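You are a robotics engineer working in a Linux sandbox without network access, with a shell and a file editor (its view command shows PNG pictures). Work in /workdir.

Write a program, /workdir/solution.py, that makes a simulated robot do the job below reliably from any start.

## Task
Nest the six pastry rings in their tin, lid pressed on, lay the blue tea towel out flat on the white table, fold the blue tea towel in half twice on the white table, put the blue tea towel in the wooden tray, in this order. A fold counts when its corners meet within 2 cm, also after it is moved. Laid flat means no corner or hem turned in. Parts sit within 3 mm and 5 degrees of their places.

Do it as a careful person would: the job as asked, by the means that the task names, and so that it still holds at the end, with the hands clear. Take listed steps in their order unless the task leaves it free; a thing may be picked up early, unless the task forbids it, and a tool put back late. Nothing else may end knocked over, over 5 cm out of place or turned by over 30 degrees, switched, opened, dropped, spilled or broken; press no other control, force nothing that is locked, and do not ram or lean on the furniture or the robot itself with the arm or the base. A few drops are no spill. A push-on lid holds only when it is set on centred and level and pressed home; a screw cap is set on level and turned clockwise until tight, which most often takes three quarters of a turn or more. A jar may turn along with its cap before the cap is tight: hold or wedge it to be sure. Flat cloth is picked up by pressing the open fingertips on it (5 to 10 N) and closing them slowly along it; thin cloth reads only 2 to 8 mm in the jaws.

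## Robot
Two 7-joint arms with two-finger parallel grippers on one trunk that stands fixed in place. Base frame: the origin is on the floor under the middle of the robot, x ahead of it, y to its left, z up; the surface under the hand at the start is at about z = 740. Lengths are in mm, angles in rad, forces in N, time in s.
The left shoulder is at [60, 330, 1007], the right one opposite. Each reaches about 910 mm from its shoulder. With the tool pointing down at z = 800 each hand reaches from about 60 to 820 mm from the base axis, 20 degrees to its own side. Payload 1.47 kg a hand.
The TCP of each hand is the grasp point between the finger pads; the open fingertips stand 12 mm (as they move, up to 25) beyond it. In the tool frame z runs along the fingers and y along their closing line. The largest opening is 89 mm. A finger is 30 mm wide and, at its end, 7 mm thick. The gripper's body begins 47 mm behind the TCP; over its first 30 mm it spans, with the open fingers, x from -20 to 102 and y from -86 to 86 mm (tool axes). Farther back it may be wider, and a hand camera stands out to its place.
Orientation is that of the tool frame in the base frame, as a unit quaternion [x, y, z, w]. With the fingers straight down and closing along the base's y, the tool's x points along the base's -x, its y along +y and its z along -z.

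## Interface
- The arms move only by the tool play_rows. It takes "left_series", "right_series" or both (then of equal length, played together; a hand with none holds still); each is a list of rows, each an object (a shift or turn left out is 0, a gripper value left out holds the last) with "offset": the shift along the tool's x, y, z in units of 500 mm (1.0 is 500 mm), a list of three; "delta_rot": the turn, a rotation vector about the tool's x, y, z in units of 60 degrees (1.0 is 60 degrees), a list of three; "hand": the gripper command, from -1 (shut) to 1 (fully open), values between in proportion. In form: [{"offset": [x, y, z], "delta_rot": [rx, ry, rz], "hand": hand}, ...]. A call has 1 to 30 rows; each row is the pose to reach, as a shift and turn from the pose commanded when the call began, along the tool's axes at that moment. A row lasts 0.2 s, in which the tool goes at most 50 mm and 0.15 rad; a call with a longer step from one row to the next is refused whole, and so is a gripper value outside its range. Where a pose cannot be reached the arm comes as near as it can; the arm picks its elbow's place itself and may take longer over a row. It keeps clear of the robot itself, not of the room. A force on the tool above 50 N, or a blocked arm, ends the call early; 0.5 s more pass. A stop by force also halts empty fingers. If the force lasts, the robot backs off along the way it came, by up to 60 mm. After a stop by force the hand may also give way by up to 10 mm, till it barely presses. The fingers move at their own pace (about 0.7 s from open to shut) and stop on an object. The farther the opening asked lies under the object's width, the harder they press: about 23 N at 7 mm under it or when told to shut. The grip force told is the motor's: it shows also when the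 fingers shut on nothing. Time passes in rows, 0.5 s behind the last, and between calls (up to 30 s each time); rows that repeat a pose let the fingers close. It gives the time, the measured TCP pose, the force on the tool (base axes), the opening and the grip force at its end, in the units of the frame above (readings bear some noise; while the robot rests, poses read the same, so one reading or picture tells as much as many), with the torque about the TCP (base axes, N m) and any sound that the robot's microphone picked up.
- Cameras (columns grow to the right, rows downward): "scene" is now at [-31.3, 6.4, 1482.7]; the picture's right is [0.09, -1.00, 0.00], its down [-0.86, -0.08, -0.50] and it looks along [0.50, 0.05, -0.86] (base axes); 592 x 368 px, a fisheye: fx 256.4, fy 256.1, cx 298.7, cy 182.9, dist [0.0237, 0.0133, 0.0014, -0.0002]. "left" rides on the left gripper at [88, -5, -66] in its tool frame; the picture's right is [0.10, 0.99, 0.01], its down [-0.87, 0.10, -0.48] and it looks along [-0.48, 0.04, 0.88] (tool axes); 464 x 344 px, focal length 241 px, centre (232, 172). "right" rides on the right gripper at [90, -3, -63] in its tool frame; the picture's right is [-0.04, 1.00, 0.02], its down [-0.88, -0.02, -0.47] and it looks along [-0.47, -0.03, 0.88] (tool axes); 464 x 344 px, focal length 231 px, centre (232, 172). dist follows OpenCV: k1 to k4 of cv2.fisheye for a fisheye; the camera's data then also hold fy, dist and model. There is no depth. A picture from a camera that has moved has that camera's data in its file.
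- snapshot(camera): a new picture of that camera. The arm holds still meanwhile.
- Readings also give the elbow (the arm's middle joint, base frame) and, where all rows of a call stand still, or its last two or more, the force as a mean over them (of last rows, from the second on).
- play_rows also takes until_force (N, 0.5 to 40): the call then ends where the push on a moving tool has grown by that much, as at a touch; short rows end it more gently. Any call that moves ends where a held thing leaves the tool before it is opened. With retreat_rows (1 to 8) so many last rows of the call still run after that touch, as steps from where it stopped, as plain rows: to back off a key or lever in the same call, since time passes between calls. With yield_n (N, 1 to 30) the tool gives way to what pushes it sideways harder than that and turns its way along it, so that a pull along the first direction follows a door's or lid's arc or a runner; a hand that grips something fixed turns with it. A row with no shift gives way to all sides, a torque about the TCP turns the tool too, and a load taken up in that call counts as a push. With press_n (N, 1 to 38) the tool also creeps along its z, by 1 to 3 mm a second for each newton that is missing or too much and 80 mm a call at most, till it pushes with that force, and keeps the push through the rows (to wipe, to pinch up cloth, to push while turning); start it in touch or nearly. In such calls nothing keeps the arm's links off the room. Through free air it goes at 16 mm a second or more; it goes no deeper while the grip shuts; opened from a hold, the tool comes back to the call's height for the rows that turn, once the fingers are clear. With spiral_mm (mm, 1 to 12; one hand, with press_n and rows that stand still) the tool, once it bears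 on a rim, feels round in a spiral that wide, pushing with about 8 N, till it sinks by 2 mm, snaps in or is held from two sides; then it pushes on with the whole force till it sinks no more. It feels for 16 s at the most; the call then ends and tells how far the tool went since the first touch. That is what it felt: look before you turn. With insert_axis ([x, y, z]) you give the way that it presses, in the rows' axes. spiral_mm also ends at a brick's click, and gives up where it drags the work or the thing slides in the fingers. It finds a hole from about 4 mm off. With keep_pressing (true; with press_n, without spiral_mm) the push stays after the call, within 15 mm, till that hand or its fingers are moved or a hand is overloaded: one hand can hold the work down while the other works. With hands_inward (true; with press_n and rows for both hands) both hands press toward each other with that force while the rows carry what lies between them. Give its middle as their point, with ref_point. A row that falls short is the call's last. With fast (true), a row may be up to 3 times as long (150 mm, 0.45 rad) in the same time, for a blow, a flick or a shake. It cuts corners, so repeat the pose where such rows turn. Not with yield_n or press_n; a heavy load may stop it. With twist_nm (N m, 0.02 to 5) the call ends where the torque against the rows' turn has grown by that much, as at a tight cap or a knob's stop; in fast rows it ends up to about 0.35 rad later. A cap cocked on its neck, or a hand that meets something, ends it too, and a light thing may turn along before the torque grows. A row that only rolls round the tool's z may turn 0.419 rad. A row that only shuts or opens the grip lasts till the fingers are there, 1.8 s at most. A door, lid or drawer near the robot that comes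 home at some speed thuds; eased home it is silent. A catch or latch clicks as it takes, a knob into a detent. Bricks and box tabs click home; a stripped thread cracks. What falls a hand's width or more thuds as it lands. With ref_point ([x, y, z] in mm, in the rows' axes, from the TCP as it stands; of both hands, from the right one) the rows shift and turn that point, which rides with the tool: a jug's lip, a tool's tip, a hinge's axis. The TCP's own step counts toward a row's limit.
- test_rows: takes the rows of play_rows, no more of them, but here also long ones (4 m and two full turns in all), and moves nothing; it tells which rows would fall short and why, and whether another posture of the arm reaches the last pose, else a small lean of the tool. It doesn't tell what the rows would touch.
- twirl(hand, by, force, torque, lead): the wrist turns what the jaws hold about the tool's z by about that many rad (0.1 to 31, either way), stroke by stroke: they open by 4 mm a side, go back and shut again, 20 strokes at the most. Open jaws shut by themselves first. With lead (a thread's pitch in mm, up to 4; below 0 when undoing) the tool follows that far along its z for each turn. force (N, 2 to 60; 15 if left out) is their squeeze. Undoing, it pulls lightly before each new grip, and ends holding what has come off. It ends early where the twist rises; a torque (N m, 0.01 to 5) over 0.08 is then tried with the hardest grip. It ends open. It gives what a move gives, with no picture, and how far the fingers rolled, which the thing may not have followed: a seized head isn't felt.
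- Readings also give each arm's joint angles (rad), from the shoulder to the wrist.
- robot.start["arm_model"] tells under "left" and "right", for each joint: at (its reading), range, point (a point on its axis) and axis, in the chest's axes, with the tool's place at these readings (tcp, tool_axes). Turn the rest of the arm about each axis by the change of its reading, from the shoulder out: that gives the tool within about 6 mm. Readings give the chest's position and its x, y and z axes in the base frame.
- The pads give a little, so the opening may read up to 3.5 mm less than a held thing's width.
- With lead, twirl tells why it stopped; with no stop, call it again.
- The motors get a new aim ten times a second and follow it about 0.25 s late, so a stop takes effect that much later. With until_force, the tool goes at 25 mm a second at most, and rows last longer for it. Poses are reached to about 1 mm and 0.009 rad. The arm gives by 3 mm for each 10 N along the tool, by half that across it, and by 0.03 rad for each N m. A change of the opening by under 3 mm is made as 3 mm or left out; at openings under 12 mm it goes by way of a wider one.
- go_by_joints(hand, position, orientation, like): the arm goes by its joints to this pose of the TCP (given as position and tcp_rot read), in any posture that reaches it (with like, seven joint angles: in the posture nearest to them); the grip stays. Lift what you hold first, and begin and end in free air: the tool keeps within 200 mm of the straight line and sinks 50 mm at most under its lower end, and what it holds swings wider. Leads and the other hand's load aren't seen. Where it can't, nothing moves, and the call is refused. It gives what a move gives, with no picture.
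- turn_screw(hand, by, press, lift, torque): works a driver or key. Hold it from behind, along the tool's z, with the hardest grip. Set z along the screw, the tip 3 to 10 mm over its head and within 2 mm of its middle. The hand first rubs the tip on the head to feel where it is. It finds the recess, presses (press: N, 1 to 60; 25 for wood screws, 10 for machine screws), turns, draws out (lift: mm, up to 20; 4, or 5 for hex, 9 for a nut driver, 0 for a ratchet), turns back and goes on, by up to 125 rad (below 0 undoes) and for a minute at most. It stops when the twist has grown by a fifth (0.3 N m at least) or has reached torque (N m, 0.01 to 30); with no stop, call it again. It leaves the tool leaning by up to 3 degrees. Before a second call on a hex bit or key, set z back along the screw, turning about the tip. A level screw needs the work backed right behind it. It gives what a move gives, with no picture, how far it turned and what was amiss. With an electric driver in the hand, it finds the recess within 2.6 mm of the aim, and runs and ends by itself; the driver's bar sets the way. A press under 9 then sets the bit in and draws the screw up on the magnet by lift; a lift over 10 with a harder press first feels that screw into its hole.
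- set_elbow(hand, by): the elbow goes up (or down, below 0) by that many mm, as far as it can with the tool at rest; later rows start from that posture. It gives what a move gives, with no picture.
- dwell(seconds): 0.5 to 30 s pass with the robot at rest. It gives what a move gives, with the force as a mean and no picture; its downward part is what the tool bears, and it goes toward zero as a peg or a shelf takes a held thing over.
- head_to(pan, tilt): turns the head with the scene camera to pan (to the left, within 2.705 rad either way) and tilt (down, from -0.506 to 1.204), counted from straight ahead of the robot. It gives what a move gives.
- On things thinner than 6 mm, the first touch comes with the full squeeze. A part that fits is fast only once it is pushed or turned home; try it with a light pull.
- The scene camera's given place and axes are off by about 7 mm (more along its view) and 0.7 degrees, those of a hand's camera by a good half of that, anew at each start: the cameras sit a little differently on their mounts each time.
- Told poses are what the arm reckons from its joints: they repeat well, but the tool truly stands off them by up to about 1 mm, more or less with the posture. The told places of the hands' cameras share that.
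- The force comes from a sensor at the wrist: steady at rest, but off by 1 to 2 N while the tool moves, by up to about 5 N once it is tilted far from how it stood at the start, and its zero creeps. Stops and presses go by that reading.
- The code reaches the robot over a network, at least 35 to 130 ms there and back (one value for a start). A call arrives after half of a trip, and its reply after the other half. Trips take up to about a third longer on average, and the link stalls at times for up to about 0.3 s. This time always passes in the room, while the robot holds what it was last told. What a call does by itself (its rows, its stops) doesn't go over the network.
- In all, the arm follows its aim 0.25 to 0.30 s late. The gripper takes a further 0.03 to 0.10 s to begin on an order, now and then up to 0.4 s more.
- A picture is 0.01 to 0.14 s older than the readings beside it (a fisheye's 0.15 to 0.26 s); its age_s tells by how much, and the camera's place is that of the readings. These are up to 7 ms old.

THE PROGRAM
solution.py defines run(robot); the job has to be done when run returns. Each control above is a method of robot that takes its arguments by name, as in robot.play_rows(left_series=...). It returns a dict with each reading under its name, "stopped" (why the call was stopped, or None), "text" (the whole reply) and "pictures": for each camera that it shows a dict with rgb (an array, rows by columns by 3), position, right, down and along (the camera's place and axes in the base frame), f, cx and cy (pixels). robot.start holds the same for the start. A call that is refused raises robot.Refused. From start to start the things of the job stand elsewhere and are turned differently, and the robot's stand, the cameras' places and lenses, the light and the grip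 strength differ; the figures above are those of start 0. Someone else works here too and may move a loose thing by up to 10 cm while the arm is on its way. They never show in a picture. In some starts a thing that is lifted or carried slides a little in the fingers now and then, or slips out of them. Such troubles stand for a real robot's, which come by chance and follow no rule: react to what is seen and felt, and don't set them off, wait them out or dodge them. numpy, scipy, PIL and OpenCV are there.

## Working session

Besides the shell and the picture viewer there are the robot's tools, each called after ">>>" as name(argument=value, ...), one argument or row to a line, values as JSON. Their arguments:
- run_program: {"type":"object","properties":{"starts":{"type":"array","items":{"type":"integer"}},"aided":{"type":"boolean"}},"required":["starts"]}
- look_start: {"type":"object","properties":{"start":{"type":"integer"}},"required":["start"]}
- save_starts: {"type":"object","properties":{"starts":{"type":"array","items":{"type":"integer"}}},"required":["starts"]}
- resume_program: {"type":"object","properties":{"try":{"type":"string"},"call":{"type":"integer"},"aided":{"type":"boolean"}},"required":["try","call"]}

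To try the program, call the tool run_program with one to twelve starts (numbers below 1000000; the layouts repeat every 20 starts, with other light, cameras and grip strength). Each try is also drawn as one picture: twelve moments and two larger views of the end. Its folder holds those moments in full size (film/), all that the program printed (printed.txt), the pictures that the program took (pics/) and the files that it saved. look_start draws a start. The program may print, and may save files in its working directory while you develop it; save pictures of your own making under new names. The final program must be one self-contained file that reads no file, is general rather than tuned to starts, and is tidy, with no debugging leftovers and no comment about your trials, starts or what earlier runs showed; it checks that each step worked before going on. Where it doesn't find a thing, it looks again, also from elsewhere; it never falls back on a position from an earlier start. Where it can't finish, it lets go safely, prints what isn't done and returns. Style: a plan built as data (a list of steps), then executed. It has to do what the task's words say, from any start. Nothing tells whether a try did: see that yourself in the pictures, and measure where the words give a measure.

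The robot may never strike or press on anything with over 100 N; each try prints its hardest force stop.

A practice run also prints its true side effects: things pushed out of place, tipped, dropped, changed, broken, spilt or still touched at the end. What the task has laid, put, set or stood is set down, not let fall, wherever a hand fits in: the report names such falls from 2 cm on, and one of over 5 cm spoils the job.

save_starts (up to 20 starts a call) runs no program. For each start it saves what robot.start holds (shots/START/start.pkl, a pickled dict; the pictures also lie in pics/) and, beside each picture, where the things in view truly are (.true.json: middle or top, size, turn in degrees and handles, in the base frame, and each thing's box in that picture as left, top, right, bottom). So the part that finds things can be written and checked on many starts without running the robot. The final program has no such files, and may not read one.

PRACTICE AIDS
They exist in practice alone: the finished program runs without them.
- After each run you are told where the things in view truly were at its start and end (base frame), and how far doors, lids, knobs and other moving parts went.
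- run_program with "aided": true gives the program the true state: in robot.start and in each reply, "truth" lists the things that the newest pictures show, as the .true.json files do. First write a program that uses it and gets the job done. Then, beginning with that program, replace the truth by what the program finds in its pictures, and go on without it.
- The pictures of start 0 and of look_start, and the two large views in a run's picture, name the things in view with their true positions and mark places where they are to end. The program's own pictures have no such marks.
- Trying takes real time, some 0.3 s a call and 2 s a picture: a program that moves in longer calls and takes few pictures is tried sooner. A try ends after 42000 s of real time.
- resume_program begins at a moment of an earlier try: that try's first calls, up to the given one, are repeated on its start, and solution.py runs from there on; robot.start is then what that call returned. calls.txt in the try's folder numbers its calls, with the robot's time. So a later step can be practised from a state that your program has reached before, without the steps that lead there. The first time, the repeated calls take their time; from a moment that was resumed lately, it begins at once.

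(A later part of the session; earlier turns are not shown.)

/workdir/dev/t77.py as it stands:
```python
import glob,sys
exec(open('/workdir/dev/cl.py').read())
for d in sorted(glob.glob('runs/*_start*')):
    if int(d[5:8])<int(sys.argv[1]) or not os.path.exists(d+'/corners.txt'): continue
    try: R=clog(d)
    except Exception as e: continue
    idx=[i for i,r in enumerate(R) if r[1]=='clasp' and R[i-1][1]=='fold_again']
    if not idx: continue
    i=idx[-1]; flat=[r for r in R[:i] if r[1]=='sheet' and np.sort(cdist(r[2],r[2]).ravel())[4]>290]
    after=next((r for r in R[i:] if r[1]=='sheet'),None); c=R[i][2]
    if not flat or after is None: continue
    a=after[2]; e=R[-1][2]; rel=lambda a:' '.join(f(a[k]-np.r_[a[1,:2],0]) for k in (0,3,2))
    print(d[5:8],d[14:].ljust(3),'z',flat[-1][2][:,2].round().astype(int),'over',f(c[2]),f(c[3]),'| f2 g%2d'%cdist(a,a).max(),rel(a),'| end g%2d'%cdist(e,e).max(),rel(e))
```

>>> run_program(
  starts=[213,214,217,219,304,305,306,307,308,309,310,311],
  aided=true,
)

```text
start 213: the program ran to its end; ended at 1054 s after 569 calls; force stops 0; side effects: none; picture: runs/133_start213/film.png
truly, at the start (base frame, mm): smallest pastry ring middle [314.0, -232.0, 763.0], turned 34.0 degrees; very small pastry ring middle [536.0, 55.0, 763.0], turned -136.0 degrees; small pastry ring middle [412.0, 131.0, 763.0], turned -135.0 degrees; medium pastry ring middle [346.0, 217.0, 763.0], turned 81.0 degrees; large pastry ring middle [343.0, 24.0, 763.0], turned 12.0 degrees; largest pastry ring middle [420.0, 296.0, 763.0], turned -80.0 degrees; tin lid middle [353.0, -70.0, 762.0], turned 35.0 degrees; blue tea towel middle [574.0, -89.0, 776.0], its own corners [[648.0, -17.0, 749.0], [668.0, -96.0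, 749.0], [456.0, -151.0, 749.0], [653.0, -42.0, 805.0]], 17% lying open; white table top [659.0, 296.0, 748.0], turned -94.0 degrees; linen tray top [459.0, -383.0, 754.0], turned -81.0 degrees; wooden tray middle [459.0, -383.0, 763.0], turned -81.0 degrees; ring tin middle [565.0, 197.0, 767.0], turned -141.0 degrees
truly, at the end (base frame, mm): tin lid middle [568.0, 197.0, 792.0], turned 35.0 degrees; blue tea towel middle [452.0, -377.0, 758.0], its own corners [[335.0, -329.0, 760.0], [338.0, -324.0, 755.0], [342.0, -318.0, 758.0], [332.0, -327.0, 759.0]], 26% lying open; white table top [659.0, 296.0, 748.0], turned -94.0 degrees; linen tray top [458.0, -378.0, 754.0], turned -82.0 degrees; wooden tray middle [458.0, -378.0, 763.0], turned -82.0 degrees; green t-shirt middle [564.0, 484.0, 776.0], its own corners (two of the hem, then the upper outer ends) [[611.0, 422.0, 749.0], [526.0, 466.0, 749.0], [631.0, 538.0, 749.0], [612.0, 497.0, 784.0]], the middle of its top edge [602.0, 506.0, 777.0], 22% lying open
SETTLE (12, 56, 34)
nest the small ring: a part was not in the grip
lay the towel out flat: e held thing left the tool; the commanded pose is now the measured one
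lay the towel out flat: the towel does not lie flat
lay the towel out flat: e held thing left the tool; the commanded pose is now the measured one
lay the towel out flat: the towel does not lie flat
Done.

start 214: the program ran to its end; ended at 952 s after 545 calls; force stops 0; side effects: none; picture: runs/133_start214/film.png
truly, at the start (base frame, mm): smallest pastry ring middle [430.0, -17.0, 759.0], turned 21.0 degrees; very small pastry ring middle [426.0, 190.0, 759.0], turned 86.0 degrees; small pastry ring middle [419.0, 109.0, 759.0], turned -160.0 degrees; medium pastry ring middle [407.0, -128.0, 759.0], turned -91.0 degrees; large pastry ring middle [412.0, -200.0, 759.0], turned -109.0 degrees; largest pastry ring middle [437.0, -292.0, 759.0], turned -92.0 degrees; tin lid middle [532.0, 16.0, 758.0], turned -105.0 degrees; blue tea towel middle [631.0, -141.0, 769.0], its own corners [[736.0, -59.0, 745.0], [730.0, -157.0, 749.0], [519.0, -228.0, 745.0], [692.0, -119.0, 795.0]], 18% lying open; white table top [675.0, 237.0, 744.0], turned -92.0 degrees; linen tray top [567.0, -457.0, 750.0], turned -87.0 degrees; ring tin middle [585.0, 148.0, 763.0], turned -60.0 degrees; green t-shirt middle [571.0, 420.0, 772.0], its own corners (two of the hem, then the upper outer ends) [[621.0, 361.0, 745.0], [533.0, 400.0, 745.0], [636.0, 477.0, 745.0], [618.0, 435.0, 780.0]], the middle of its top edge [608.0, 444.0, 773.0], 22% lying open; wooden tray middle [567.0, -457.0, 759.0], turned -87.0 degrees
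truly, at the end (base frame, mm): tin lid middle [587.0, 148.0, 788.0], turned -104.0 degrees; blue tea towel middle [577.0, -449.0, 753.0], its own corners [[465.0, -389.0, 756.0], [466.0, -377.0, 751.0], [466.0, -376.0, 752.0], [464.0, -382.0, 753.0]], 26% lying open; white table top [675.0, 237.0, 744.0], turned -92.0 degrees; linen tray top [575.0, -448.0, 750.0], turned -86.0 degrees; green t-shirt middle [571.0, 420.0, 772.0], its own corners (two of the hem, then the upper outer ends) [[621.0, 361.0, 745.0], [533.0, 400.0, 745.0], [636.0, 477.0, 745.0], [618.0, 435.0, 780.0]], the middle of its top edge [608.0, 444.0, 773.0], 22% lying open
SETTLE (12, 44, 26)
nest the medium ring: a part was not in the grip
lay the towel out flat: e held thing left the tool; the commanded pose is now the measured one
lay the towel out flat: the towel does not lie flat
Done.

start 217: the program ran to its end; ended at 767 s after 438 calls; force stops 0; side effects: none; picture: runs/133_start217/film.png
truly, at the start (base frame, mm): smallest pastry ring middle [407.0, 177.0, 758.0], turned -85.0 degrees; very small pastry ring middle [351.0, 150.0, 758.0], turned 104.0 degrees; small pastry ring middle [354.0, 93.0, 758.0], turned -60.0 degrees; medium pastry ring middle [317.0, -96.0, 758.0], turned -15.0 degrees; large pastry ring middle [334.0, 4.0, 758.0], turned -107.0 degrees; largest pastry ring middle [328.0, -192.0, 758.0], turned -86.0 degrees; tin lid middle [403.0, 263.0, 757.0], turned 82.0 degrees; blue tea towel middle [578.0, -27.0, 765.0], its own corners [[684.0, 87.0, 766.0], [681.0, 0.0, 743.0], [485.0, -156.0, 743.0], [623.0, 24.0, 794.0]], 20% lying open; white table top [620.0, 351.0, 743.0], turned -90.0 degrees; linen tray top [520.0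, -358.0, 749.0], turned -88.0 degrees; ring tin middle [511.0, 254.0, 762.0], turned -63.0 degrees; green t-shirt middle [511.0, 532.0, 771.0], its own corners (two of the hem, then the upper outer ends) [[563.0, 473.0, 744.0], [475.0, 511.0, 744.0], [575.0, 590.0, 744.0], [558.0, 548.0, 779.0]], the middle of its top edge [548.0, 556.0, 772.0], 22% lying open; wooden tray middle [520.0, -358.0, 758.0], turned -88.0 degrees
truly, at the end (base frame, mm): tin lid middle [512.0, 255.0, 787.0], turned 82.0 degrees; blue tea towel middle [522.0, -346.0, 752.0], its own corners [[408.0, -282.0, 760.0], [418.0, -290.0, 749.0], [413.0, -283.0, 749.0], [408.0, -281.0, 758.0]], 26% lying open; white table top [620.0, 351.0, 743.0], turned -90.0 degrees; linen tray top [525.0, -350.0, 749.0], turned -87.0 degrees; green t-shirt middle [511.0, 532.0, 771.0], its own corners (two of the hem, then the upper outer ends) [[563.0, 473.0, 744.0], [475.0, 511.0, 744.0], [575.0, 590.0, 744.0], [558.0, 548.0, 779.0]], the middle of its top edge [548.0, 556.0, 772.0], 22% lying open; wooden tray middle [525.0, -350.0, 758.0], turned -87.0 degrees
SETTLE (12, 56, 34)
nest the largest ring: a part was not in the grip
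Done.

start 219: the program ran to its end; ended at 771 s after 448 calls; force stops 0; side effects: none; picture: runs/133_start219/film.png
truly, at the start (base frame, mm): smallest pastry ring middle [445.0, 167.0, 756.0], turned -77.0 degrees; very small pastry ring middle [397.0, 118.0, 756.0], turned -77.0 degrees; small pastry ring middle [331.0, 95.0, 756.0], turned 8.0 degrees; medium pastry ring middle [474.0, 14.0, 756.0], turned -108.0 degrees; large pastry ring middle [579.0, -223.0, 756.0], turned 108.0 degrees; largest pastry ring middle [376.0, -129.0, 756.0], turned 160.0 degrees; tin lid middle [444.0, 252.0, 755.0], turned -68.0 degrees; blue tea towel middle [544.0, -111.0, 765.0], its own corners [[624.0, -8.0, 742.0], [639.0, -102.0, 742.0], [429.0, -186.0, 742.0], [619.0, -77.0, 774.0]], 18% lying open; white table top [632.0, 275.0, 741.0], turned -88.0 degrees; linen tray top [485.0, -420.0, 747.0], turned -92.0 degrees; ring tin middle [526.0, 174.0, 760.0], turned -73.0 degrees; green t-shirt middle [516.0, 452.0, 769.0], its own corners (two of the hem, then the upper outer ends) [[570.0, 396.0, 743.0], [480.0, 430.0, 742.0], [578.0, 513.0, 742.0], [563.0, 470.0, 777.0]], the middle of its top edge [552.0, 478.0, 770.0], 22% lying open; wooden tray middle [485.0, -420.0, 756.0], turned -92.0 degrees
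truly, at the end (base frame, mm): tin lid middle [528.0, 174.0, 785.0], turned -68.0 degrees; blue tea towel middle [488.0, -409.0, 751.0], its own corners [[378.0, -336.0, 756.0], [387.0, -328.0, 748.0], [389.0, -325.0, 749.0], [377.0, -329.0, 757.0]], 26% lying open; white table top [632.0, 275.0, 741.0], turned -88.0 degrees; linen tray top [488.0, -414.0, 747.0], turned -91.0 degrees; green t-shirt middle [516.0, 452.0, 769.0], its own corners (two of the hem, then the upper outer ends) [[570.0, 396.0, 743.0], [480.0, 430.0, 742.0], [578.0, 513.0, 742.0], [563.0, 470.0, 777.0]], the middle of its top edge [552.0, 478.0, 770.0], 22% lying open; wooden tray middle [488.0, -414.0, 756.0], turned -91.0 degrees
SETTLE (12, 32, 20)
Done.

start 304: the program ran to its end; ended at 1679 s after 861 calls; force stops 0; side effects: none; picture: runs/133_start304/film.png
truly, at the start (base frame, mm): smallest pastry ring middle [433.0, 131.0, 753.0], turned 57.0 degrees; very small pastry ring middle [453.0, 231.0, 753.0], turned -110.0 degrees; small pastry ring middle [384.0, -211.0, 753.0], turned -138.0 degrees; medium pastry ring middle [517.0, 230.0, 753.0], turned -77.0 degrees; large pastry ring middle [420.0, 67.0, 753.0], turned 156.0 degrees; largest pastry ring middle [406.0, 329.0, 753.0], turned -69.0 degrees; tin lid middle [409.0, -110.0, 752.0], turned -90.0 degrees; blue tea towel middle [626.0, -13.0, 763.0], its own corners [[722.0, 89.0, 754.0], [734.0, 17.0, 739.0], [530.0, -90.0, 739.0], [664.0, -1.0, 781.0]], 18% lying open; white table top [688.0, 357.0, 738.0], turned -90.0 degrees; linen tray top [621.0, -318.0, 744.0], turned -83.0 degrees; ring tin middle [588.0, 267.0, 757.0], turned -73.0 degrees; wooden tray middle [621.0,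 -318.0, 753.0], turned -83.0 degrees; green t-shirt middle [579.0, 538.0, 766.0], its own corners (two of the hem, then the upper outer ends) [[630.0, 480.0, 739.0], [542.0, 517.0, 739.0], [643.0, 597.0, 739.0], [626.0, 554.0, 774.0]], the middle of its top edge [616.0, 563.0, 767.0], 22% lying open
truly, at the end (base frame, mm): tin lid middle [590.0, 266.0, 782.0], turned -90.0 degrees; blue tea towel middle [599.0, 29.0, 739.0], its own corners [[366.0, 201.0, 739.0], [366.0, -131.0, 739.0], [833.0, -138.0, 739.0], [823.0, 164.0, 739.0]], 100% lying open; white table top [688.0, 357.0, 738.0], turned -90.0 degrees; linen tray top [621.0, -318.0, 744.0], turned -83.0 degrees; ring tin middle [590.0, 266.0, 757.0], turned -73.0 degrees; wooden tray middle [621.0, -318.0, 753.0], turned -83.0 degrees
SETTLE (12, 32, 20)
lay the towel out flat: the towel is not in the grip
lay the towel out flat: the towel does not lie flat
lay the towel out flat: the towel is not in the grip
lay the towel out flat: the towel does not lie flat
lay the towel out flat: the towel is not in the grip
lay the towel out flat: the towel does not lie flat
lay the towel out flat: the towel does not lie flat
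lay the towel out flat: the towel does not lie flat
lay the towel out flat: the towel is not in the grip
lay the towel out flat: the towel does not lie flat
lay the towel out flat: e held thing left the tool; the commanded pose is now the measured one
lay the towel out flat: the towel does not lie flat
lay the towel out flat: the towel does not lie flat
lay the towel out flat: the towel does not lie flat
time up

start 305: the program ran to its end; ended at 835 s after 461 calls; force stops 0; side effects: none; picture: runs/133_start305/film.png
truly, at the start (base frame, mm): smallest pastry ring middle [494.0, -46.0, 762.0], turned -124.0 degrees; very small pastry ring middle [404.0, -17.0, 762.0], turned 89.0 degrees; small pastry ring middle [413.0, -287.0, 762.0], turned -68.0 degrees; medium pastry ring middle [441.0, -185.0, 762.0], turned -72.0 degrees; large pastry ring middle [603.0, 31.0, 762.0], turned 87.0 degrees; largest pastry ring middle [478.0, -303.0, 762.0], turned -103.0 degrees; tin lid middle [455.0, 276.0, 761.0], turned -19.0 degrees; blue tea towel middle [604.0, -164.0, 771.0], its own corners [[694.0, -71.0, 748.0], [698.0, -166.0, 748.0], [481.0, -225.0, 748.0], [682.0, -138.0, 780.0]], 18% lying open; white table top [734.0, 210.0, 747.0], turned -94.0 degrees; linen tray top [579.0, -485.0, 753.0], turned -92.0 degrees; ring tin middle [637.0, 119.0, 766.0], turned -105.0 degrees; wooden tray middle [579.0, -485.0, 762.0], turned -92.0 degrees
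truly, at the end (base frame, mm): tin lid middle [642.0, 120.0, 791.0], turned -20.0 degrees; blue tea towel middle [582.0, -469.0, 759.0], its own corners [[472.0, -404.0, 764.0], [473.0, -400.0, 754.0], [475.0, -398.0, 756.0], [472.0, -400.0, 762.0]], 24% lying open; white table top [734.0, 210.0, 747.0], turned -94.0 degrees; linen tray top [587.0, -475.0, 753.0], turned -90.0 degrees
SETTLE (12, 32, 20)
Done.

start 306: the program ran to its end; ended at 890 s after 484 calls; force stops 0; side effects: none; picture: runs/133_start306/film.png
truly, at the start (base frame, mm): smallest pastry ring middle [514.0, 11.0, 764.0], turned -112.0 degrees; very small pastry ring middle [350.0, -40.0, 764.0], turned 173.0 degrees; small pastry ring middle [498.0, 70.0, 764.0], turned 92.0 degrees; medium pastry ring middle [409.0, -85.0, 764.0], turned -74.0 degrees; large pastry ring middle [422.0, 224.0, 764.0], turned 102.0 degrees; largest pastry ring middle [460.0, -293.0, 764.0], turned -87.0 degrees; tin lid middle [395.0, -221.0, 763.0], turned 124.0 degrees; blue tea towel middle [559.0, -82.0, 767.0], its own corners [[662.0, 38.0, 756.0], [672.0, -48.0, 760.0], [463.0, -189.0, 750.0], [492.0, -92.0, 775.0]], 23% lying open; white table top [652.0, 254.0, 749.0], turned -87.0 degrees; linen tray top [564.0, -463.0, 755.0], turned -83.0 degrees; ring tin middle [575.0, 147.0, 768.0], turned -67.0 degrees; green t-shirt middle [533.0, 428.0, 778.0], its own corners (two of the hem, then the upper outer ends) [[587.0, 373.0, 751.0], [497.0, 405.0, 751.0], [593.0, 491.0, 750.0], [579.0, 447.0, 786.0]], the middle of its top edge [568.0, 455.0, 778.0], 22% lying open; wooden tray middle [564.0, -463.0, 764.0], turned -83.0 degrees
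truly, at the end (base frame, mm): tin lid middle [577.0, 148.0, 793.0], turned 126.0 degrees; blue tea towel middle [565.0, -459.0, 760.0], its own corners [[451.0, -403.0, 756.0], [445.0, -420.0, 761.0], [438.0, -405.0, 759.0], [447.0, -407.0, 757.0]], 26% lying open; white table top [652.0, 254.0, 749.0], turned -87.0 degrees; linen tray top [566.0, -456.0, 755.0], turned -83.0 degrees; green t-shirt middle [533.0, 428.0, 778.0], its own corners (two of the hem, then the upper outer ends) [[587.0, 373.0, 751.0], [497.0, 405.0, 751.0], [593.0, 491.0, 750.0], [579.0, 447.0, 786.0]], the middle of its top edge [568.0, 455.0, 778.0], 22% lying open
SETTLE (12, 44, 26)
Done.

start 307: the program ran to its end; ended at 2345 s after 1175 calls; force stops 0; side effects: none; picture: runs/133_start307/film.png
truly, at the start (base frame, mm): smallest pastry ring middle [542.0, 335.0, 757.0], turned 7.0 degrees; very small pastry ring middle [401.0, 57.0, 757.0], turned 99.0 degrees; small pastry ring middle [461.0, 86.0, 757.0], turned -35.0 degrees; medium pastry ring middle [510.0, 115.0, 757.0], turned 61.0 degrees; large pastry ring middle [478.0, -6.0, 757.0], turned -131.0 degrees; largest pastry ring middle [453.0, 320.0, 757.0], turned -83.0 degrees; tin lid middle [454.0, -132.0, 756.0], turned 143.0 degrees; blue tea towel middle [638.0, -27.0, 766.0], its own corners [[717.0, 69.0, 743.0], [748.0, -14.0, 748.0], [527.0, -114.0, 743.0], [668.0, 11.0, 786.0]], 19% lying open; white table top [683.0, 363.0, 742.0], turned -86.0 degrees; linen tray top [563.0, -339.0, 748.0], turned -82.0 degrees; ring tin middle [591.0, 266.0, 761.0], turned -54.0 degrees; wooden tray middle [563.0, -339.0, 757.0], turned -82.0 degrees
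truly, at the end (base frame, mm): tin lid middle [593.0, 267.0, 786.0], turned 142.0 degrees; blue tea towel middle [572.0, -325.0, 752.0], its own corners [[456.0, -266.0, 754.0], [471.0, -278.0, 752.0], [458.0, -264.0, 754.0], [453.0, -270.0, 749.0]], 26% lying open; white table top [683.0, 363.0, 742.0], turned -86.0 degrees; linen tray top [568.0, -328.0, 748.0], turned -81.0 degrees; green t-shirt middle [561.0, 534.0, 770.0], its own corners (two of the hem, then the upper outer ends) [[616.0, 480.0, 744.0], [526.0, 511.0, 743.0], [620.0, 598.0, 743.0], [606.0, 554.0, 779.0]], the middle of its top edge [595.0, 562.0, 771.0], 22% lying open
SETTLE (12, 32, 20)
nest the smallest ring: a part was not in the grip
lay the towel out flat: the towel is not in the grip
lay the towel out flat: the towel does not lie flat
lay the towel out flat: the towel is not in the grip
lay the towel out flat: the towel does not lie flat
lay the towel out flat: the towel is not in the grip
lay the towel out flat: the towel does not lie flat
lay the towel out flat: e held thing left the tool; the commanded pose is now the measured one
lay the towel out flat: the towel does not lie flat
lay the towel out flat: the towel does not lie flat
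lay the towel out flat: the towel does not lie flat
lay the towel out flat: the towel is not in the grip
lay the towel out flat: the towel does not lie flat
lay the towel out flat: e held thing left the tool; the commanded pose is now the measured one
lay the towel out flat: the towel does not lie flat
Done.

start 308: the program ran to its end; ended at 946 s after 522 calls; force stops 0; side effects: none; picture: runs/133_start308/film.png
truly, at the start (base frame, mm): smallest pastry ring middle [474.0, 29.0, 756.0], turned -151.0 degrees; very small pastry ring middle [306.0, 112.0, 756.0], turned 53.0 degrees; small pastry ring middle [300.0, -129.0, 756.0], turned 176.0 degrees; medium pastry ring middle [362.0, 27.0, 756.0], turned 71.0 degrees; large pastry ring middle [490.0, -241.0, 756.0], turned -107.0 degrees; largest pastry ring middle [308.0, -233.0, 756.0], turned 128.0 degrees; tin lid middle [352.0, 178.0, 755.0], turned 179.0 degrees; blue tea towel middle [499.0, -67.0, 765.0], its own corners [[614.0, 8.0, 746.0], [578.0, -75.0, 749.0], [382.0, -146.0, 742.0], [582.0, -14.0, 789.0]], 16% lying open; white table top [566.0, 264.0, 741.0], turned -90.0 degrees; linen tray top [441.0, -435.0, 747.0], turned -87.0 degrees; ring tin middle [479.0, 169.0, 760.0], turned -139.0 degrees; wooden tray middle [441.0, -435.0, 756.0], turned -87.0 degrees; green t-shirt middle [456.0, 444.0, 769.0], its own corners (two of the hem, then the upper outer ends) [[508.0, 386.0, 743.0], [419.0, 423.0, 742.0], [519.0, 503.0, 742.0], [503.0, 461.0, 777.0]], the middle of its top edge [492.0, 469.0, 770.0], 22% lying open
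truly, at the end (base frame, mm): tin lid middle [481.0, 169.0, 785.0], turned 179.0 degrees; blue tea towel middle [444.0, -416.0, 755.0], its own corners [[330.0, -354.0, 750.0], [328.0, -353.0, 753.0], [330.0, -350.0, 757.0], [333.0, -360.0, 748.0]], 24% lying open; white table top [566.0, 264.0, 741.0], turned -90.0 degrees; linen tray top [446.0, -431.0, 747.0], turned -86.0 degrees; green t-shirt middle [456.0, 444.0, 769.0], its own corners (two of the hem, then the upper outer ends) [[508.0, 386.0, 743.0], [419.0, 423.0, 742.0], [519.0, 503.0, 742.0], [503.0, 461.0, 777.0]], the middle of its top edge [492.0, 469.0, 770.0], 22% lying open; wooden tray middle [446.0, -431.0, 756.0], turned -86.0 degrees
SETTLE (12, 32, 20)
lay the towel out flat: e held thing left the tool; the commanded pose is now the measured one
lay the towel out flat: the towel does not lie flat
Done.

start 309: the program ran to its end; ended at 1033 s after 585 calls; force stops 0; side effects: none; picture: runs/133_start309/film.png
truly, at the start (base frame, mm): smallest pastry ring middle [337.0, 9.0, 752.0], turned -108.0 degrees; very small pastry ring middle [308.0, -231.0, 752.0], turned -6.0 degrees; small pastry ring middle [524.0, 19.0, 752.0], turned -84.0 degrees; medium pastry ring middle [271.0, -142.0, 752.0], turned -9.0 degrees; large pastry ring middle [277.0, -283.0, 752.0], turned -93.0 degrees; largest pastry ring middle [338.0, 66.0, 752.0], turned -173.0 degrees; tin lid middle [361.0, 195.0, 751.0], turned 58.0 degrees; blue tea towel middle [527.0, -137.0, 764.0], its own corners [[640.0, -86.0, 739.0], [617.0, -177.0, 738.0], [383.0, -193.0, 738.0], [574.0, -164.0, 752.0]], 16% lying open; white table top [617.0, 237.0, 737.0], turned -95.0 degrees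; linen tray top [482.0, -432.0, 743.0], turned -97.0 degrees; wooden tray middle [482.0, -432.0, 752.0], turned -97.0 degrees; ring tin middle [498.0, 151.0, 756.0], turned -58.0 degrees
truly, at the end (base frame, mm): tin lid middle [500.0, 152.0, 781.0], turned 58.0 degrees; blue tea towel middle [478.0, -427.0, 747.0], its own corners [[373.0, -347.0, 751.0], [383.0, -350.0, 744.0], [382.0, -344.0, 745.0], [379.0, -343.0, 750.0]], 25% lying open; white table top [617.0, 237.0, 737.0], turned -95.0 degrees; linen tray top [485.0, -431.0, 743.0], turned -97.0 degrees; wooden tray middle [485.0, -431.0, 752.0], turned -97.0 degrees; green t-shirt middle [523.0, 426.0, 765.0], its own corners (two of the hem, then the upper outer ends) [[570.0, 364.0, 738.0], [485.0, 408.0, 738.0], [591.0, 480.0, 738.0], [571.0, 439.0, 773.0]], the middle of its top edge [562.0, 448.0, 766.0], 22% lying open
SETTLE (12, 56, 34)
nest the smallest ring: a part was not in the grip
Done.

start 310: the program ran to its end; ended at 866 s after 495 calls; force stops 0; side effects: none; picture: runs/133_start310/film.png
truly, at the start (base frame, mm): smallest pastry ring middle [294.0, -119.0, 747.0], turned -157.0 degrees; very small pastry ring middle [364.0, -86.0, 747.0], turned 152.0 degrees; small pastry ring middle [524.0, 116.0, 747.0], turned -133.0 degrees; medium pastry ring middle [355.0, -296.0, 747.0], turned -104.0 degrees; large pastry ring middle [273.0, -365.0, 747.0], turned -139.0 degrees; largest pastry ring middle [357.0, -389.0, 747.0], turned -74.0 degrees; tin lid middle [416.0, 15.0, 746.0], turned 115.0 degrees; blue tea towel middle [555.0, -281.0, 754.0], its own corners [[648.0, -175.0, 733.0], [645.0, -254.0, 761.0], [447.0, -386.0, 736.0], [611.0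, -255.0, 770.0]], 19% lying open; white table top [651.0, 106.0, 732.0], turned -97.0 degrees; linen tray top [411.0, -588.0, 738.0], turned -100.0 degrees; ring tin middle [551.0, 29.0, 751.0], turned -68.0 degrees; green t-shirt middle [564.0, 298.0, 761.0], its own corners (two of the hem, then the upper outer ends) [[608.0, 234.0, 734.0], [525.0, 282.0, 733.0], [635.0, 349.0, 733.0], [613.0, 309.0, 769.0]], the middle of its top edge [604.0, 319.0, 761.0], 22% lying open; wooden tray middle [411.0, -588.0, 747.0], turned -100.0 degrees
truly, at the end (base frame, mm): tin lid middle [554.0, 29.0, 776.0], turned 115.0 degrees; blue tea towel middle [412.0, -580.0, 742.0], its own corners [[327.0, -489.0, 748.0], [326.0, -482.0, 741.0], [325.0, -479.0, 743.0], [319.0, -486.0, 752.0]], 26% lying open; white table top [651.0, 106.0, 732.0], turned -97.0 degrees; linen tray top [415.0, -582.0, 738.0], turned -100.0 degrees; wooden tray middle [415.0, -582.0, 747.0], turned -100.0 degrees
SETTLE (12, 32, 20)
Done.

start 311: the program ran to its end; ended at 802 s after 434 calls; force stops 0; side effects: none; picture: runs/133_start311/film.png
truly, at the start (base frame, mm): smallest pastry ring middle [465.0, 265.0, 761.0], turned -40.0 degrees; very small pastry ring middle [307.0, 222.0, 761.0], turned -88.0 degrees; small pastry ring middle [463.0, 19.0, 761.0], turned -161.0 degrees; medium pastry ring middle [334.0, -43.0, 761.0], turned 29.0 degrees; large pastry ring middle [349.0, -108.0, 761.0], turned 42.0 degrees; largest pastry ring middle [367.0, -189.0, 761.0], turned -27.0 degrees; tin lid middle [405.0, 120.0, 760.0], turned 2.0 degrees; blue tea towel middle [547.0, -86.0, 767.0], its own corners [[629.0, 32.0, 748.0], [657.0, -62.0,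 747.0], [446.0, -185.0, 747.0], [561.0, -93.0, 805.0]], 20% lying open; white table top [611.0, 288.0, 746.0], turned -85.0 degrees; linen tray top [567.0, -378.0, 752.0], turned -78.0 degrees; wooden tray middle [567.0, -378.0, 761.0], turned -78.0 degrees; ring tin middle [513.0, 174.0, 765.0], turned -108.0 degrees; green t-shirt middle [487.0, 459.0, 775.0], its own corners (two of the hem, then the upper outer ends) [[544.0, 405.0, 748.0], [453.0, 435.0, 748.0], [546.0, 523.0, 747.0], [533.0, 479.0, 783.0]], the middle of its top edge [522.0, 487.0, 775.0], 22% lying open
truly, at the end (base frame, mm): tin lid middle [515.0, 174.0, 790.0], turned 3.0 degrees; blue tea towel middle [573.0, -371.0, 756.0], its own corners [[447.0, -337.0, 758.0], [455.0, -324.0, 753.0], [454.0, -326.0, 755.0], [449.0, -333.0, 758.0]], 26% lying open; white table top [611.0, 288.0, 746.0], turned -85.0 degrees; linen tray top [573.0, -374.0, 752.0], turned -78.0 degrees; green t-shirt middle [487.0, 459.0, 775.0], its own corners (two of the hem, then the upper outer ends) [[544.0, 405.0, 748.0], [453.0, 435.0, 748.0], [546.0, 523.0, 747.0], [533.0, 479.0, 783.0]], the middle of its top edge [522.0, 487.0, 775.0], 22% lying open
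SETTLE (12, 56, 34)
Done.
```

```bash
cd /workdir; python dev/t77.py 133; for s in 213 214 304 307 308; do echo == $s; grep -E "^(STUCK|STEP lay|< (examine|hang_behind|trail|open_out|lay_flat|gather|uncurl|end_corners))" runs/133_start$s/log.txt | sed 's/TOWEL.*//' | cut -c1-170 | head -24; done
```

```text
133 213 z [1 3 1 1] over (-22,152|-11) (-22,155|-9) | f2 g10 (9,-6|1) (2,-5|7) (6,-8|7) | end g13 (-4,-6|7) (-6,-12|12) (-9,-10|11)
133 214 z [18  1  8  1] over (-14,148|-15) (-23,153|-10) | f2 g 6 (3,-3|1) (2,-4|6) (0,-5|2) | end g13 (0,-1|7) (-1,-13|12) (-2,-6|9)
133 217 z [0 0 0 7] over (-25,150|-6) (-24,154|-4) | f2 g11 (6,-4|1) (1,0|10) (1,-2|10) | end g16 (5,-7|6) (-5,1|17) (-5,2|15)
133 219 z [2 2 2 2] over (-25,152|-9) (-25,156|-7) | f2 g13 (5,-4|2) (5,-8|11) (2,-9|10) | end g17 (-2,-3|8) (-11,-11|16) (-12,-4|17)
133 305 z [3 1 1 6] over (-23,150|-7) (-23,151|-5) | f2 g12 (3,-2|1) (3,1|13) (1,0|11) | end g10 (-2,-2|7) (-3,-6|17) (-3,-2|15)
133 306 z [1 1 1 9] over (-19,160|-9) (-24,149|1) | f2 g13 (-4,4|1) (4,0|8) (-8,-5|9) | end g18 (4,4|7) (-3,-13|12) (-9,3|10)
133 307 z [ 3  9 13  1] over (-6,150|-15) (-19,157|-13) | f2 g19 (8,-4|1) (-2,1|5) (10,15|4) | end g19 (-3,-4|7) (2,2|12) (14,-13|10)
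133 308 z [ 1 12  1  4] over (-20,156|-8) (-22,156|-2) | f2 g11 (5,1|1) (4,3|12) (3,-1|10) | end g13 (3,-6|7) (0,4|16) (-2,1|12)
133 309 z [1 3 4 2] over (-24,151|-11) (-26,158|-10) | f2 g10 (5,-2|1) (-3,-3|6) (-5,-3|5) | end g12 (2,-6|7) (-9,-4|14) (-3,1|13)
133 310 z [0 3 0 6] over (-25,149|-6) (-25,154|-3) | f2 g11 (5,1|1) (5,1|12) (5,-2|12) | end g13 (1,-3|8) (3,-10|15) (-5,-8|19)
133 311 z [1 0 0 7] over (-24,152|-9) (-25,156|-8) | f2 g 9 (3,-2|0) (6,-4|8) (6,-5|7) | end g16 (1,2|6) (-8,-10|11) (-6,-7|11)
== 213
STUCK a part was not in the grip
STEP lay the towel out flat call 146 min 4
STUCK stopped in row 14 (left hand): the held thing left the tool; the commanded pose is now the measured one
STUCK the towel does not lie flat
STEP lay the towel out flat call 203 min 10
STUCK stopped in row 8 (right hand): the held thing left the tool; the commanded pose is now the measured one
STUCK the towel does not lie flat
STEP lay the towel out flat call 297 min 19
< trail (., 264.79, (0.70, 1.20)) -> None 
< end_corners (., 1) -> {left:Tip([564.7, 125.7] to-139 a1.60), right:Tip([544.6, -200.6] to133 a1.54)} 
< examine (., left, Tip([564.7, 125.7] to-139 a1.60)) -> (Tip([564.5, 125.2] to-139 a1.64), 1.07, 9.58) 
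< examine (., right, Tip([544.6, -200.6] to133 a1.54)) -> (Tip([540.0, -201.8] to129 a1.65), 11.06, -0.63) 
< open_out (.) -> {left:Tip([564.7, 125.7] to-139 a1.60), right:Tip([544.6, -200.6] to133 a1.54)} 
< lay_flat (., {left:Tip([564.7, 125.7] to-139 a1.60), right:Tip([544.6, -200.6] to133 a1.54)}) -> None 
< examine (., right, Tip([297.6, -201.3] to42 a1.57)) -> (Tip([298.3, -203.6] to44 a1.60), 0.99, 9.76) 
< examine (., right, Tip([767.7, -224.2] to132 a1.57)) -> (Tip([771.5, -221.1] to134 a1.64), 1.30, 2.40) 
< examine (., left, Tip([786.4, 104.5] to-138 a1.57)) -> (Tip([789.7, 109.0] to-138 a1.55), 0.19, 7.66) 
< examine (., left, Tip([317.7, 130.8] to-48 a1.57)) -> (Tip([313.8, 132.8] to-48 a1.54), -0.41, 5.76) 
< uncurl (.) -> None 
< gather (., {left:([549.7, 101.6], 1.52), right:([537.1, -197.1], -1.62)}, 46) -> None (2.30, 2.30)
== 214
STUCK a part was not in the grip
STEP lay the towel out flat call 173 min 5
STUCK stopped in row 8 (right hand): the held thing left the tool; the commanded pose is now the measured one
STUCK the towel does not lie flat
STEP lay the towel out flat call 257 min 14
< trail (., 265.69, (0.70, 1.20)) -> None 
< end_corners (., 1) -> {left:Tip([638.5, 30.6] to-136 a1.57), right:Tip([629.6, -284.0] to138 a1.65)} 
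< examine (., left, Tip([638.5, 30.6] to-136 a1.57)) -> (Tip([639.9, 30.5] to-136 a1.57), 8.96, 4.17) 
< examine (., right, Tip([629.6, -284.0] to138 a1.65)) -> (Tip([627.4, -290.4] to135 a1.69), 1.62, 5.74) 
< open_out (.) -> {left:Tip([638.5, 30.6] to-136 a1.57), right:Tip([629.6, -284.0] to138 a1.65)} 
< lay_flat (., {left:Tip([638.5, 30.6] to-136 a1.57), right:Tip([629.6, -284.0] to138 a1.65)}) -> None 
< examine (., right, Tip([340.1, -285.9] to46 a1.57)) -> (Tip([351.6, -283.2] to53 a1.65), 5.98, 9.90) 
< examine (., right, Tip([807.8, -278.6] to135 a1.57)) -> (Tip([807.8, -276.7] to136 a1.67), -0.12, 4.07) 
< examine (., left, Tip([808.9, 48.8] to-135 a1.57)) -> (Tip([808.1, 48.6] to-133 a1.62), 5.16, 3.78) 
< examine (., left, Tip([336.1, 48.6] to-45 a1.57)) -> (Tip([337.5, 50.0] to-47 a1.60), -1.01, 3.86) 
< uncurl (.) -> None 
< gather (., {left:([571.0, 32.5], 1.58), right:([576.6, -266.2], -1.56)}, 46) -> None (2.40, 2.40)
== 304
STEP lay the towel out flat call 132 min 4
< trail (., 264.73, (1.20, 0.70)) -> None 
< end_corners (., 1) -> {left:Tip([609.3, 201.3] to-125 a1.90), right:Tip([628.9, -124.4] to136 a1.60)} 
< examine (., left, Tip([609.3, 201.3] to-125 a1.90)) -> (Tip([605.6, 202.9] to-125 a1.90), 2.74, 13.37) 
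STUCK the towel is not in the grip
STUCK the towel does not lie flat
STEP lay the towel out flat call 231 min 14
< trail (., 263.54, (1.20, 0.70)) -> None 
< end_corners (., 1) -> {left:Tip([645.0, 191.9] to-132 a1.56), right:Tip([644.6, -135.9] to129 a1.85)} 
< examine (., left, Tip([645.0, 191.9] to-132 a1.56)) -> (Tip([643.5, 193.4] to-131 a1.61), 8.60, 3.41) 
< examine (., right, Tip([644.6, -135.9] to129 a1.85)) -> (Tip([628.9, -139.1] to119 a2.00), 2.57, 17.90) 
STUCK the towel is not in the grip
STUCK the towel does not lie flat
STEP lay the towel out flat call 305 min 21
< trail (., 265.71, (1.20, 0.70)) -> None 
< end_corners (., 1) -> {left:Tip([663.2, 186.8] to-135 a1.64), right:Tip([648.0, -137.0] to128 a1.87)} 
< examine (., left, Tip([663.2, 186.8] to-135 a1.64)) -> (Tip([656.5, 189.8] to-131 a1.72), 16.18, -0.41) 
< examine (., right, Tip([648.0, -137.0] to128 a1.87)) -> (Tip([633.3, -139.8] to118 a1.95), 3.18, 18.17) 
STUCK the towel is not in the grip
STUCK the towel does not lie flat
STEP lay the towel out flat call 417 min 31
< trail (., 264.22, (1.20, 0.70)) -> None 
< end_corners (., 1) -> {left:Tip([618.6, 180.2] to-132 a1.86), right:Tip([633.5, -136.6] to136 a1.56)} 
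< examine (., left, Tip([618.6, 180.2] to-132 a1.86)) -> (Tip([619.1, 171.1] to-140 a1.98), 8.20, 10.42) 
== 307
STUCK a part was not in the grip
STEP lay the towel out flat call 145 min 4
< trail (., 266.20, (1.20, 0.70)) -> None 
< end_corners (., 1) -> {left:Tip([634.8, 149.5] to-125 a1.85), right:Tip([649.7, -175.9] to137 a1.66)} 
< examine (., left, Tip([634.8, 149.5] to-125 a1.85)) -> (Tip([631.3, 149.4] to-124 a1.92), 6.34, 19.75) 
STUCK the towel is not in the grip
STUCK the towel does not lie flat
STEP lay the towel out flat call 245 min 15
< trail (., 265.41, (1.20, 0.70)) -> None 
< end_corners (., 1) -> {left:Tip([642.5, 201.3] to-141 a1.95), right:Tip([684.7, -99.3] to141 a1.59)} 
< examine (., left, Tip([642.5, 201.3] to-141 a1.95)) -> (Tip([641.2, 201.8] to-141 a2.12), 5.70, 16.01) 
STUCK the towel is not in the grip
STUCK the towel does not lie flat
STEP lay the towel out flat call 388 min 33
< trail (., 240.00, (3, 1.20)) -> None 
< end_corners (., 1) -> {left:Tip([656.0, 173.6] to-125 a1.72), right:Tip([695.3, -145.1] to139 a1.57)} 
< examine (., left, Tip([656.0, 173.6] to-125 a1.72)) -> (Tip([668.4, 176.1] to-130 a1.74), 0.19, 13.89) 
STUCK the towel is not in the grip
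STUCK the towel does not lie flat
STEP lay the towel out flat call 464 min 41
STUCK stopped in row 7 (right hand): the held thing left the tool; the commanded pose is now the measured one
STUCK the towel does not lie flat
STEP lay the towel out flat call 540 min 48
< trail (., 201.98, (1.20, 3)) -> None 
== 308
STEP lay the towel out flat call 151 min 5
STUCK stopped in row 9 (right hand): the held thing left the tool; the commanded pose is now the measured one
STUCK the towel does not lie flat
STEP lay the towel out flat call 207 min 11
< trail (., 255.96, (3, 1.20)) -> None 
< end_corners (., 1) -> {left:Tip([501.9, 51.0] to-135 a1.57), right:Tip([499.1, -278.6] to133 a1.49)} 
< examine (., left, Tip([501.9, 51.0] to-135 a1.57)) -> (Tip([501.6, 52.4] to-134 a1.58), 0.60, 8.71) 
< examine (., right, Tip([499.1, -278.6] to133 a1.49)) -> (Tip([498.8, -276.2] to134 a1.56), 6.00, 2.42) 
< open_out (.) -> {left:Tip([501.9, 51.0] to-135 a1.57), right:Tip([499.1, -278.6] to133 a1.49)} 
< lay_flat (., {left:Tip([501.9, 51.0] to-135 a1.57), right:Tip([499.1, -278.6] to133 a1.49)}) -> None 
< examine (., right, Tip([238.5, -256.6] to47 a1.57)) -> (Tip([233.0, -261.1] to47 a1.56), -0.59, 4.27) 
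< examine (., right, Tip([702.2, -250.0] to135 a1.57)) -> (Tip([703.0, -250.5] to135 a1.65), 6.83, 4.28) 
< examine (., left, Tip([705.8, 77.5] to-135 a1.57)) -> (Tip([706.0, 69.2] to-141 a1.54), 1.16, 10.90) 
< examine (., left, Tip([222.9, 68.4] to-43 a1.57)) -> (Tip([234.6, 70.4] to-45 a1.62), 3.07, 2.35) 
< uncurl (.) -> None 
< gather (., {left:([468.7, 56.8], 1.58), right:([474.2, -237.8], -1.56)}, 46) -> None (2.40, 2.40)
```

```bash
cd /workdir && for s in 304 307; do grep -B5 "STUCK the towel is not in the grip" runs/133_start$s/log.txt | grep -v "^< " | cut -c1-220 | head -22; done; grep -E "^(STUCK|STEP lay|< (examine|hang_behind|trail|open_out|lay_flat|gather|uncurl|sheet))" runs/133_start304/log.txt | sed 's/TOWEL.*//; s/Tip([^)]*)//g' | cut -c1-200 | tail -n +20
```

```text
  #221 snap 59 left
  #222 play 11  t=383 real 2.3    ('l', [584.5, 167.0, 765.9], [0.1, 0.7, 0.4], 35.6) ('r', [598.7, -95.2, 765.0], [0.3, -0.4, 0.5], 36.4)
  #223 play 12 {'press_n': 7} t=387 real 14.7    ('l', [587.1, 168.1, 763.9], [1.2, 1.6, 6.8], 0.0) ('r', [600.5, -95.3, 763.9], [-0.3, -0.8, 6.9], 0.0)
  #224 play 1  t=388 real 2.5    ('l', [582.4, 165.8, 783.0], [0.0, 0.3, 0.1], 0.0) ('r', [598.1, -96.0, 780.8], [0.1, 0.0, 0.6], 0.0)
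STUCK the towel is not in the grip
--
  #295 snap 79 right
  #296 play 7  t=522 real 2.0    ('l', [616.6, 160.5, 765.5], [-0.3, 0.4, 0.3], 35.6) ('r', [618.9, -103.3, 765.2], [-0.4, 0.3, 0.7], 35.6)
  #297 play 12 {'press_n': 7} t=532 real 29.6    ('l', [618.3, 159.9, 764.0], [0.2, -0.2, 6.5], 0.0) ('r', [620.8, -103.2, 764.2], [-0.2, -1.0, 7.5], 0.0)
  #298 play 1  t=533 real 2.8    ('l', [616.5, 160.2, 779.9], [-0.4, 0.0, 0.1], 0.0) ('r', [616.2, -103.7, 783.1], [0.1, -0.1, 0.6], 0.0)
STUCK the towel is not in the grip
--
  #406 snap 105 right
  #407 play 7  t=740 real 2.0    ('l', [634.0, 156.5, 765.9], [-0.5, 0.5, -0.1], 35.6) ('r', [622.7, -103.0, 766.8], [0.2, 0.1, 0.7], 35.6)
  #408 play 12 {'press_n': 7} t=744 real 13.3    ('l', [636.5, 156.4, 763.9], [-0.3, 0.7, 6.7], 0.0) ('r', [625.0, -103.7, 764.2], [1.0, -1.3, 7.1], 0.0)
  #409 play 1  t=745 real 3.7    ('l', [631.1, 157.7, 781.8], [0.1, 0.2, 0.1], 0.0) ('r', [619.4, -103.6, 783.0], [0.4, 0.3, 1.0], 0.0)
STUCK the towel is not in the grip
--
  #594 snap 148 right
  #595 play 11  t=1124 real 2.6    ('l', [397.6, 175.0, 764.8], [-0.1, 0.7, 0.0], 36.4) ('r', [387.6, -99.6, 765.7], [-0.2, -0.2, 0.4], 35.9)
  #596 play 12 {'press_n': 7} t=1129 real 11.1    ('l', [398.4, 174.7, 763.7], [-0.8, 1.0, 6.4], 0.0) ('r', [388.5, -99.1, 763.7], [-0.9, -0.1, 6.8], 0.8)
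  #597 play 1  t=1130 real 2.5    ('l', [395.2, 174.8, 784.0], [0.1, 0.7, 0.0], 0.0) ('r', [387.3, -99.9, 782.2], [-0.4, 0.0, 0.3], 0.8)
  #234 snap 62 left
  #235 play 11  t=405 real 2.8    ('l', [611.9, 114.9, 770.1], [0.1, 0.3, -0.8], 36.0) ('r', [619.2, -146.1, 769.3], [0.1, -0.9, 0.3], 36.0)
  #236 play 12 {'press_n': 7} t=409 real 12.7    ('l', [613.8, 115.7, 768.9], [-1.0, 2.1, 8.5], 0.0) ('r', [621.3, -146.3, 767.5], [0.7, -1.4, 6.7], 1.2)
  #237 play 1  t=410 real 3.8    ('l', [608.4, 114.9, 786.3], [0.3, 0.6, 0.0], 0.0) ('r', [617.2, -146.4, 787.1], [0.2, -0.8, 0.7], 1.2)
STUCK the towel is not in the grip
--
  #377 snap 91 left
  #378 play 10  t=707 real 2.6    ('l', [610.1, 176.3, 770.2], [-0.1, 0.4, 0.3], 36.4) ('r', [654.2, -72.6, 771.8], [0.7, 0.0, 0.3], 36.4)
  #379 play 12 {'press_n': 7} t=711 real 16.6    ('l', [612.7, 175.3, 768.1], [-1.3, 1.3, 8.4], 2.0) ('r', [653.6, -72.6, 767.3], [0.1, -0.4, 7.2], 0.0)
  #380 play 1  t=712 real 5.2    ('l', [606.6, 175.2, 786.4], [0.4, 0.4, 0.0], 2.0) ('r', [649.3, -74.3, 786.4], [0.8, -0.1, -0.1], 0.0)
STUCK the towel is not in the grip
--
  #454 snap 110 left
  #455 play 11  t=871 real 4.4    ('l', [632.2, 139.2, 770.1], [0.0, 0.6, -0.3], 35.5) ('r', [663.9, -117.1, 771.3], [0.4, -0.3, -0.6], 36.0)
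  #456 play 12 {'press_n': 7} t=875 real 10.6    ('l', [634.9, 139.3, 768.3], [-0.8, 1.6, 6.9], 2.0) ('r', [666.8, -116.7, 767.1], [1.2, -1.0, 6.6], 0.0)
  #457 play 1  t=877 real 4.0    ('l', [628.8, 139.5, 786.4], [-0.2, 0.5, -0.4], 2.0) ('r', [660.7, -118.3, 784.7], [0.1, -0.3, -0.1], 0.0)
STUCK the towel is not in the grip
--
  #748 snap 186 right
  #749 play 11  t=1468 real 2.7    ('l', [409.1, 134.0, 769.7], [0.8, 0.5, 0.3], 35.5) ('r', [434.5, -128.5, 770.1], [0.6, -0.2, -0.3], 36.0)
  #750 play 12 {'press_n': 7} t=1472 real 13.7    ('l', [410.8, 133.4, 768.2], [-0.6, 0.2, 6.4], 0.0) ('r', [438.4, -125.8, 768.3], [-0.4, -0.2, 7.0], 1.2)
  #751 play 1  t=1473 real 4.1    ('l', [406.4, 133.1, 789.0], [0.8, 0.2, -0.3], 0.0) ('r', [433.9, -126.8, 788.5], [0.9, 0.3, -0.4], 1.2)
< examine (., left, ) -> (, 8.20, 10.42) 
< examine (., right, ) -> (, -0.13, 2.78) 
< open_out (.) -> {left:, right:} 
< lay_flat (., {left:, right:}) -> None 
< sheet (., 0, 30) -> (Sheet([[379, -127], [851, -135], [861, 187], [388, 205]] blunt[9, 10, 23, 7] sides[471, 322, 473, 332] flaw22.9), (., .)) 
< sheet (., 0, 30) -> (Sheet([[357, -126], [830, -137], [839, 189], [367, 205]] blunt[10, 9, 22, 5] sides[473, 326, 471, 332] flaw22.1), (., .)) 
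STUCK the towel does not lie flat
STUCK the towel does not lie flat
STEP lay the towel out flat call 586 min 50
STUCK the towel is not in the grip
STUCK the towel does not lie flat
STEP lay the towel out flat call 604 min 51
< gather (., {left:([402.3, 167.0], 0.72), right:([391.4, -91.5], -0.82)}, 36) -> None (1.60, 2.30)
< hang_behind (., {left:, right:}) -> (251.76, (1.05, 1.05)) 
STUCK stopped in row 11 (left hand): the held thing left the tool; the commanded pose is now the measured one
STUCK the towel does not lie flat
STEP lay the towel out flat call 636 min 53
< trail (., 243.62, (3, 1.20)) -> None 
< examine (., left, ) -> (, 10.77, 7.99) 
< examine (., right, ) -> (, -0.14, 4.67) 
< open_out (.) -> {left:, right:} 
< lay_flat (., {left:, right:}) -> None 
< sheet (., 0, 30) -> (Sheet([[384, -125], [850, -136], [861, 185], [388, 205]] blunt[12, 7, 23, 7] sides[466, 322, 473, 331] flaw22.6), (., .)) 
< sheet (., 0, 30) -> (Sheet([[362, -125], [831, -139], [839, 187], [367, 205]] blunt[11, 8, 23, 7] sides[469, 326, 472, 331] flaw22.7), (., .)) 
STUCK the towel does not lie flat
STUCK the towel does not lie flat
```

```bash
cd /workdir; for s in 213 214 307 308; do echo == $s; grep -B5 "STUCK stopped in row" runs/133_start$s/log.txt | sed 's/TOWEL.*//; s/real [0-9.]*//; s/the commanded pose is now the measured one//' | cut -c1-200 | grep -v STUCK; done
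```

```text
== 213
< take_tip (., right, Tip([427.1, 42.5] to-17 a1.60), 1) -> None 
< take_next_corner (., right) -> True 
< take_short_edge (., [587.6, -89.0]) -> left 
  ! clearance -12 slack 84
  #187 play 19  t=309  stopped in row 14 (left hand): the held thing left the tool;    ('l', [534.5, 118.1, 962.3], [0.4, -0.2, -0.2], 0.0) ('r', [462.8, -99.4, 929.1], [-0.1, 0.5, -0.2], 2.3)
--
  #281 play 1  t=496     ('l', [445.6, -165.6, 788.9], [0.8, -0.4, 0.2], 2.9)
< scoop (., {left:Tip([401.6, -184.2] to20 a1.63)}, 1, 46, 0.00) -> None (2.90, 4.90)
< take_tip (., left, Tip([402.0, -181.4] to19 a1.63), 1) -> None 
< take_next_corner (., left) -> True 
  #282 play 8  t=498  stopped in row 8 (right hand): the held thing left the tool;    ('l', [454.4, 36.6, 880.5], [0.9, -0.4, -0.1], 2.9)
== 214
  #242 play 1  t=397     ('l', [548.1, -276.4, 790.8], [-0.5, 0.5, 0.6], 2.0)
< scoop (., {left:Tip([508.6, -300.3] to22 a1.61)}, 1, 46, 0.00) -> None (2.00, 9.20)
< take_tip (., left, Tip([508.9, -300.2] to22 a1.61), 1) -> None 
< take_next_corner (., left) -> True 
  #243 play 9  t=399  stopped in row 8 (right hand): the held thing left the tool;    ('l', [495.7, -82.3, 860.8], [-0.2, 0.2, 0.1], 2.0)
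== 307
  #525 play 1  t=1022     ('l', [634.9, -66.3, 784.0], [0.6, 0.5, 0.4], 2.7)
< scoop (., {left:Tip([589.6, -56.7] to-13 a1.97)}, 1, 46, 0.00) -> None (2.70, 11.60)
< take_tip (., left, Tip([592.3, -55.4] to-15 a1.90), 1) -> None 
< take_next_corner (., left) -> True 
  #526 play 7  t=1024  stopped in row 7 (right hand): the held thing left the tool;    ('l', [519.0, 75.1, 876.9], [0.1, 0.1, -0.6], 2.7)
--
< stretch (., 300) -> 252.38 (0.90, 2.40)
< hang (.) -> (252.38, (1.27, 1.27)) 
< hang_behind (., {left:Tip([378.5, 154.0] to-41 a1.76), right:Tip([409.2, -148.7] to52 a1.88)}) -> (252.38, (1.27, 1.27)) 
  ! clearance 16 slack 1
  #768 play 30  t=1507  stopped in row 10 (left hand): the held thing left the tool;    ('l', [805.0, 159.0, 1234.4], [0.4, 0.3, -0.4], 0.0) ('r', [822.8, -100.6, 1229.8], [0.8, 0.1, -1.2], 2.4)
== 308
< scoop (., {right:Tip([414.3, 80.2] to-22 a1.52)}, 1, 46, 0.00) -> None (4.50, 2.40)
< take_tip (., right, Tip([419.8, 69.3] to-14 a1.76), 1) -> None 
< take_next_corner (., right) -> True 
  ! clearance 22 slack 177
  #195 play 9  t=318  stopped in row 9 (right hand): the held thing left the tool;    ('r', [381.8, -157.2, 874.9], [-0.1, 0.0, 0.4], 0.0)
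```

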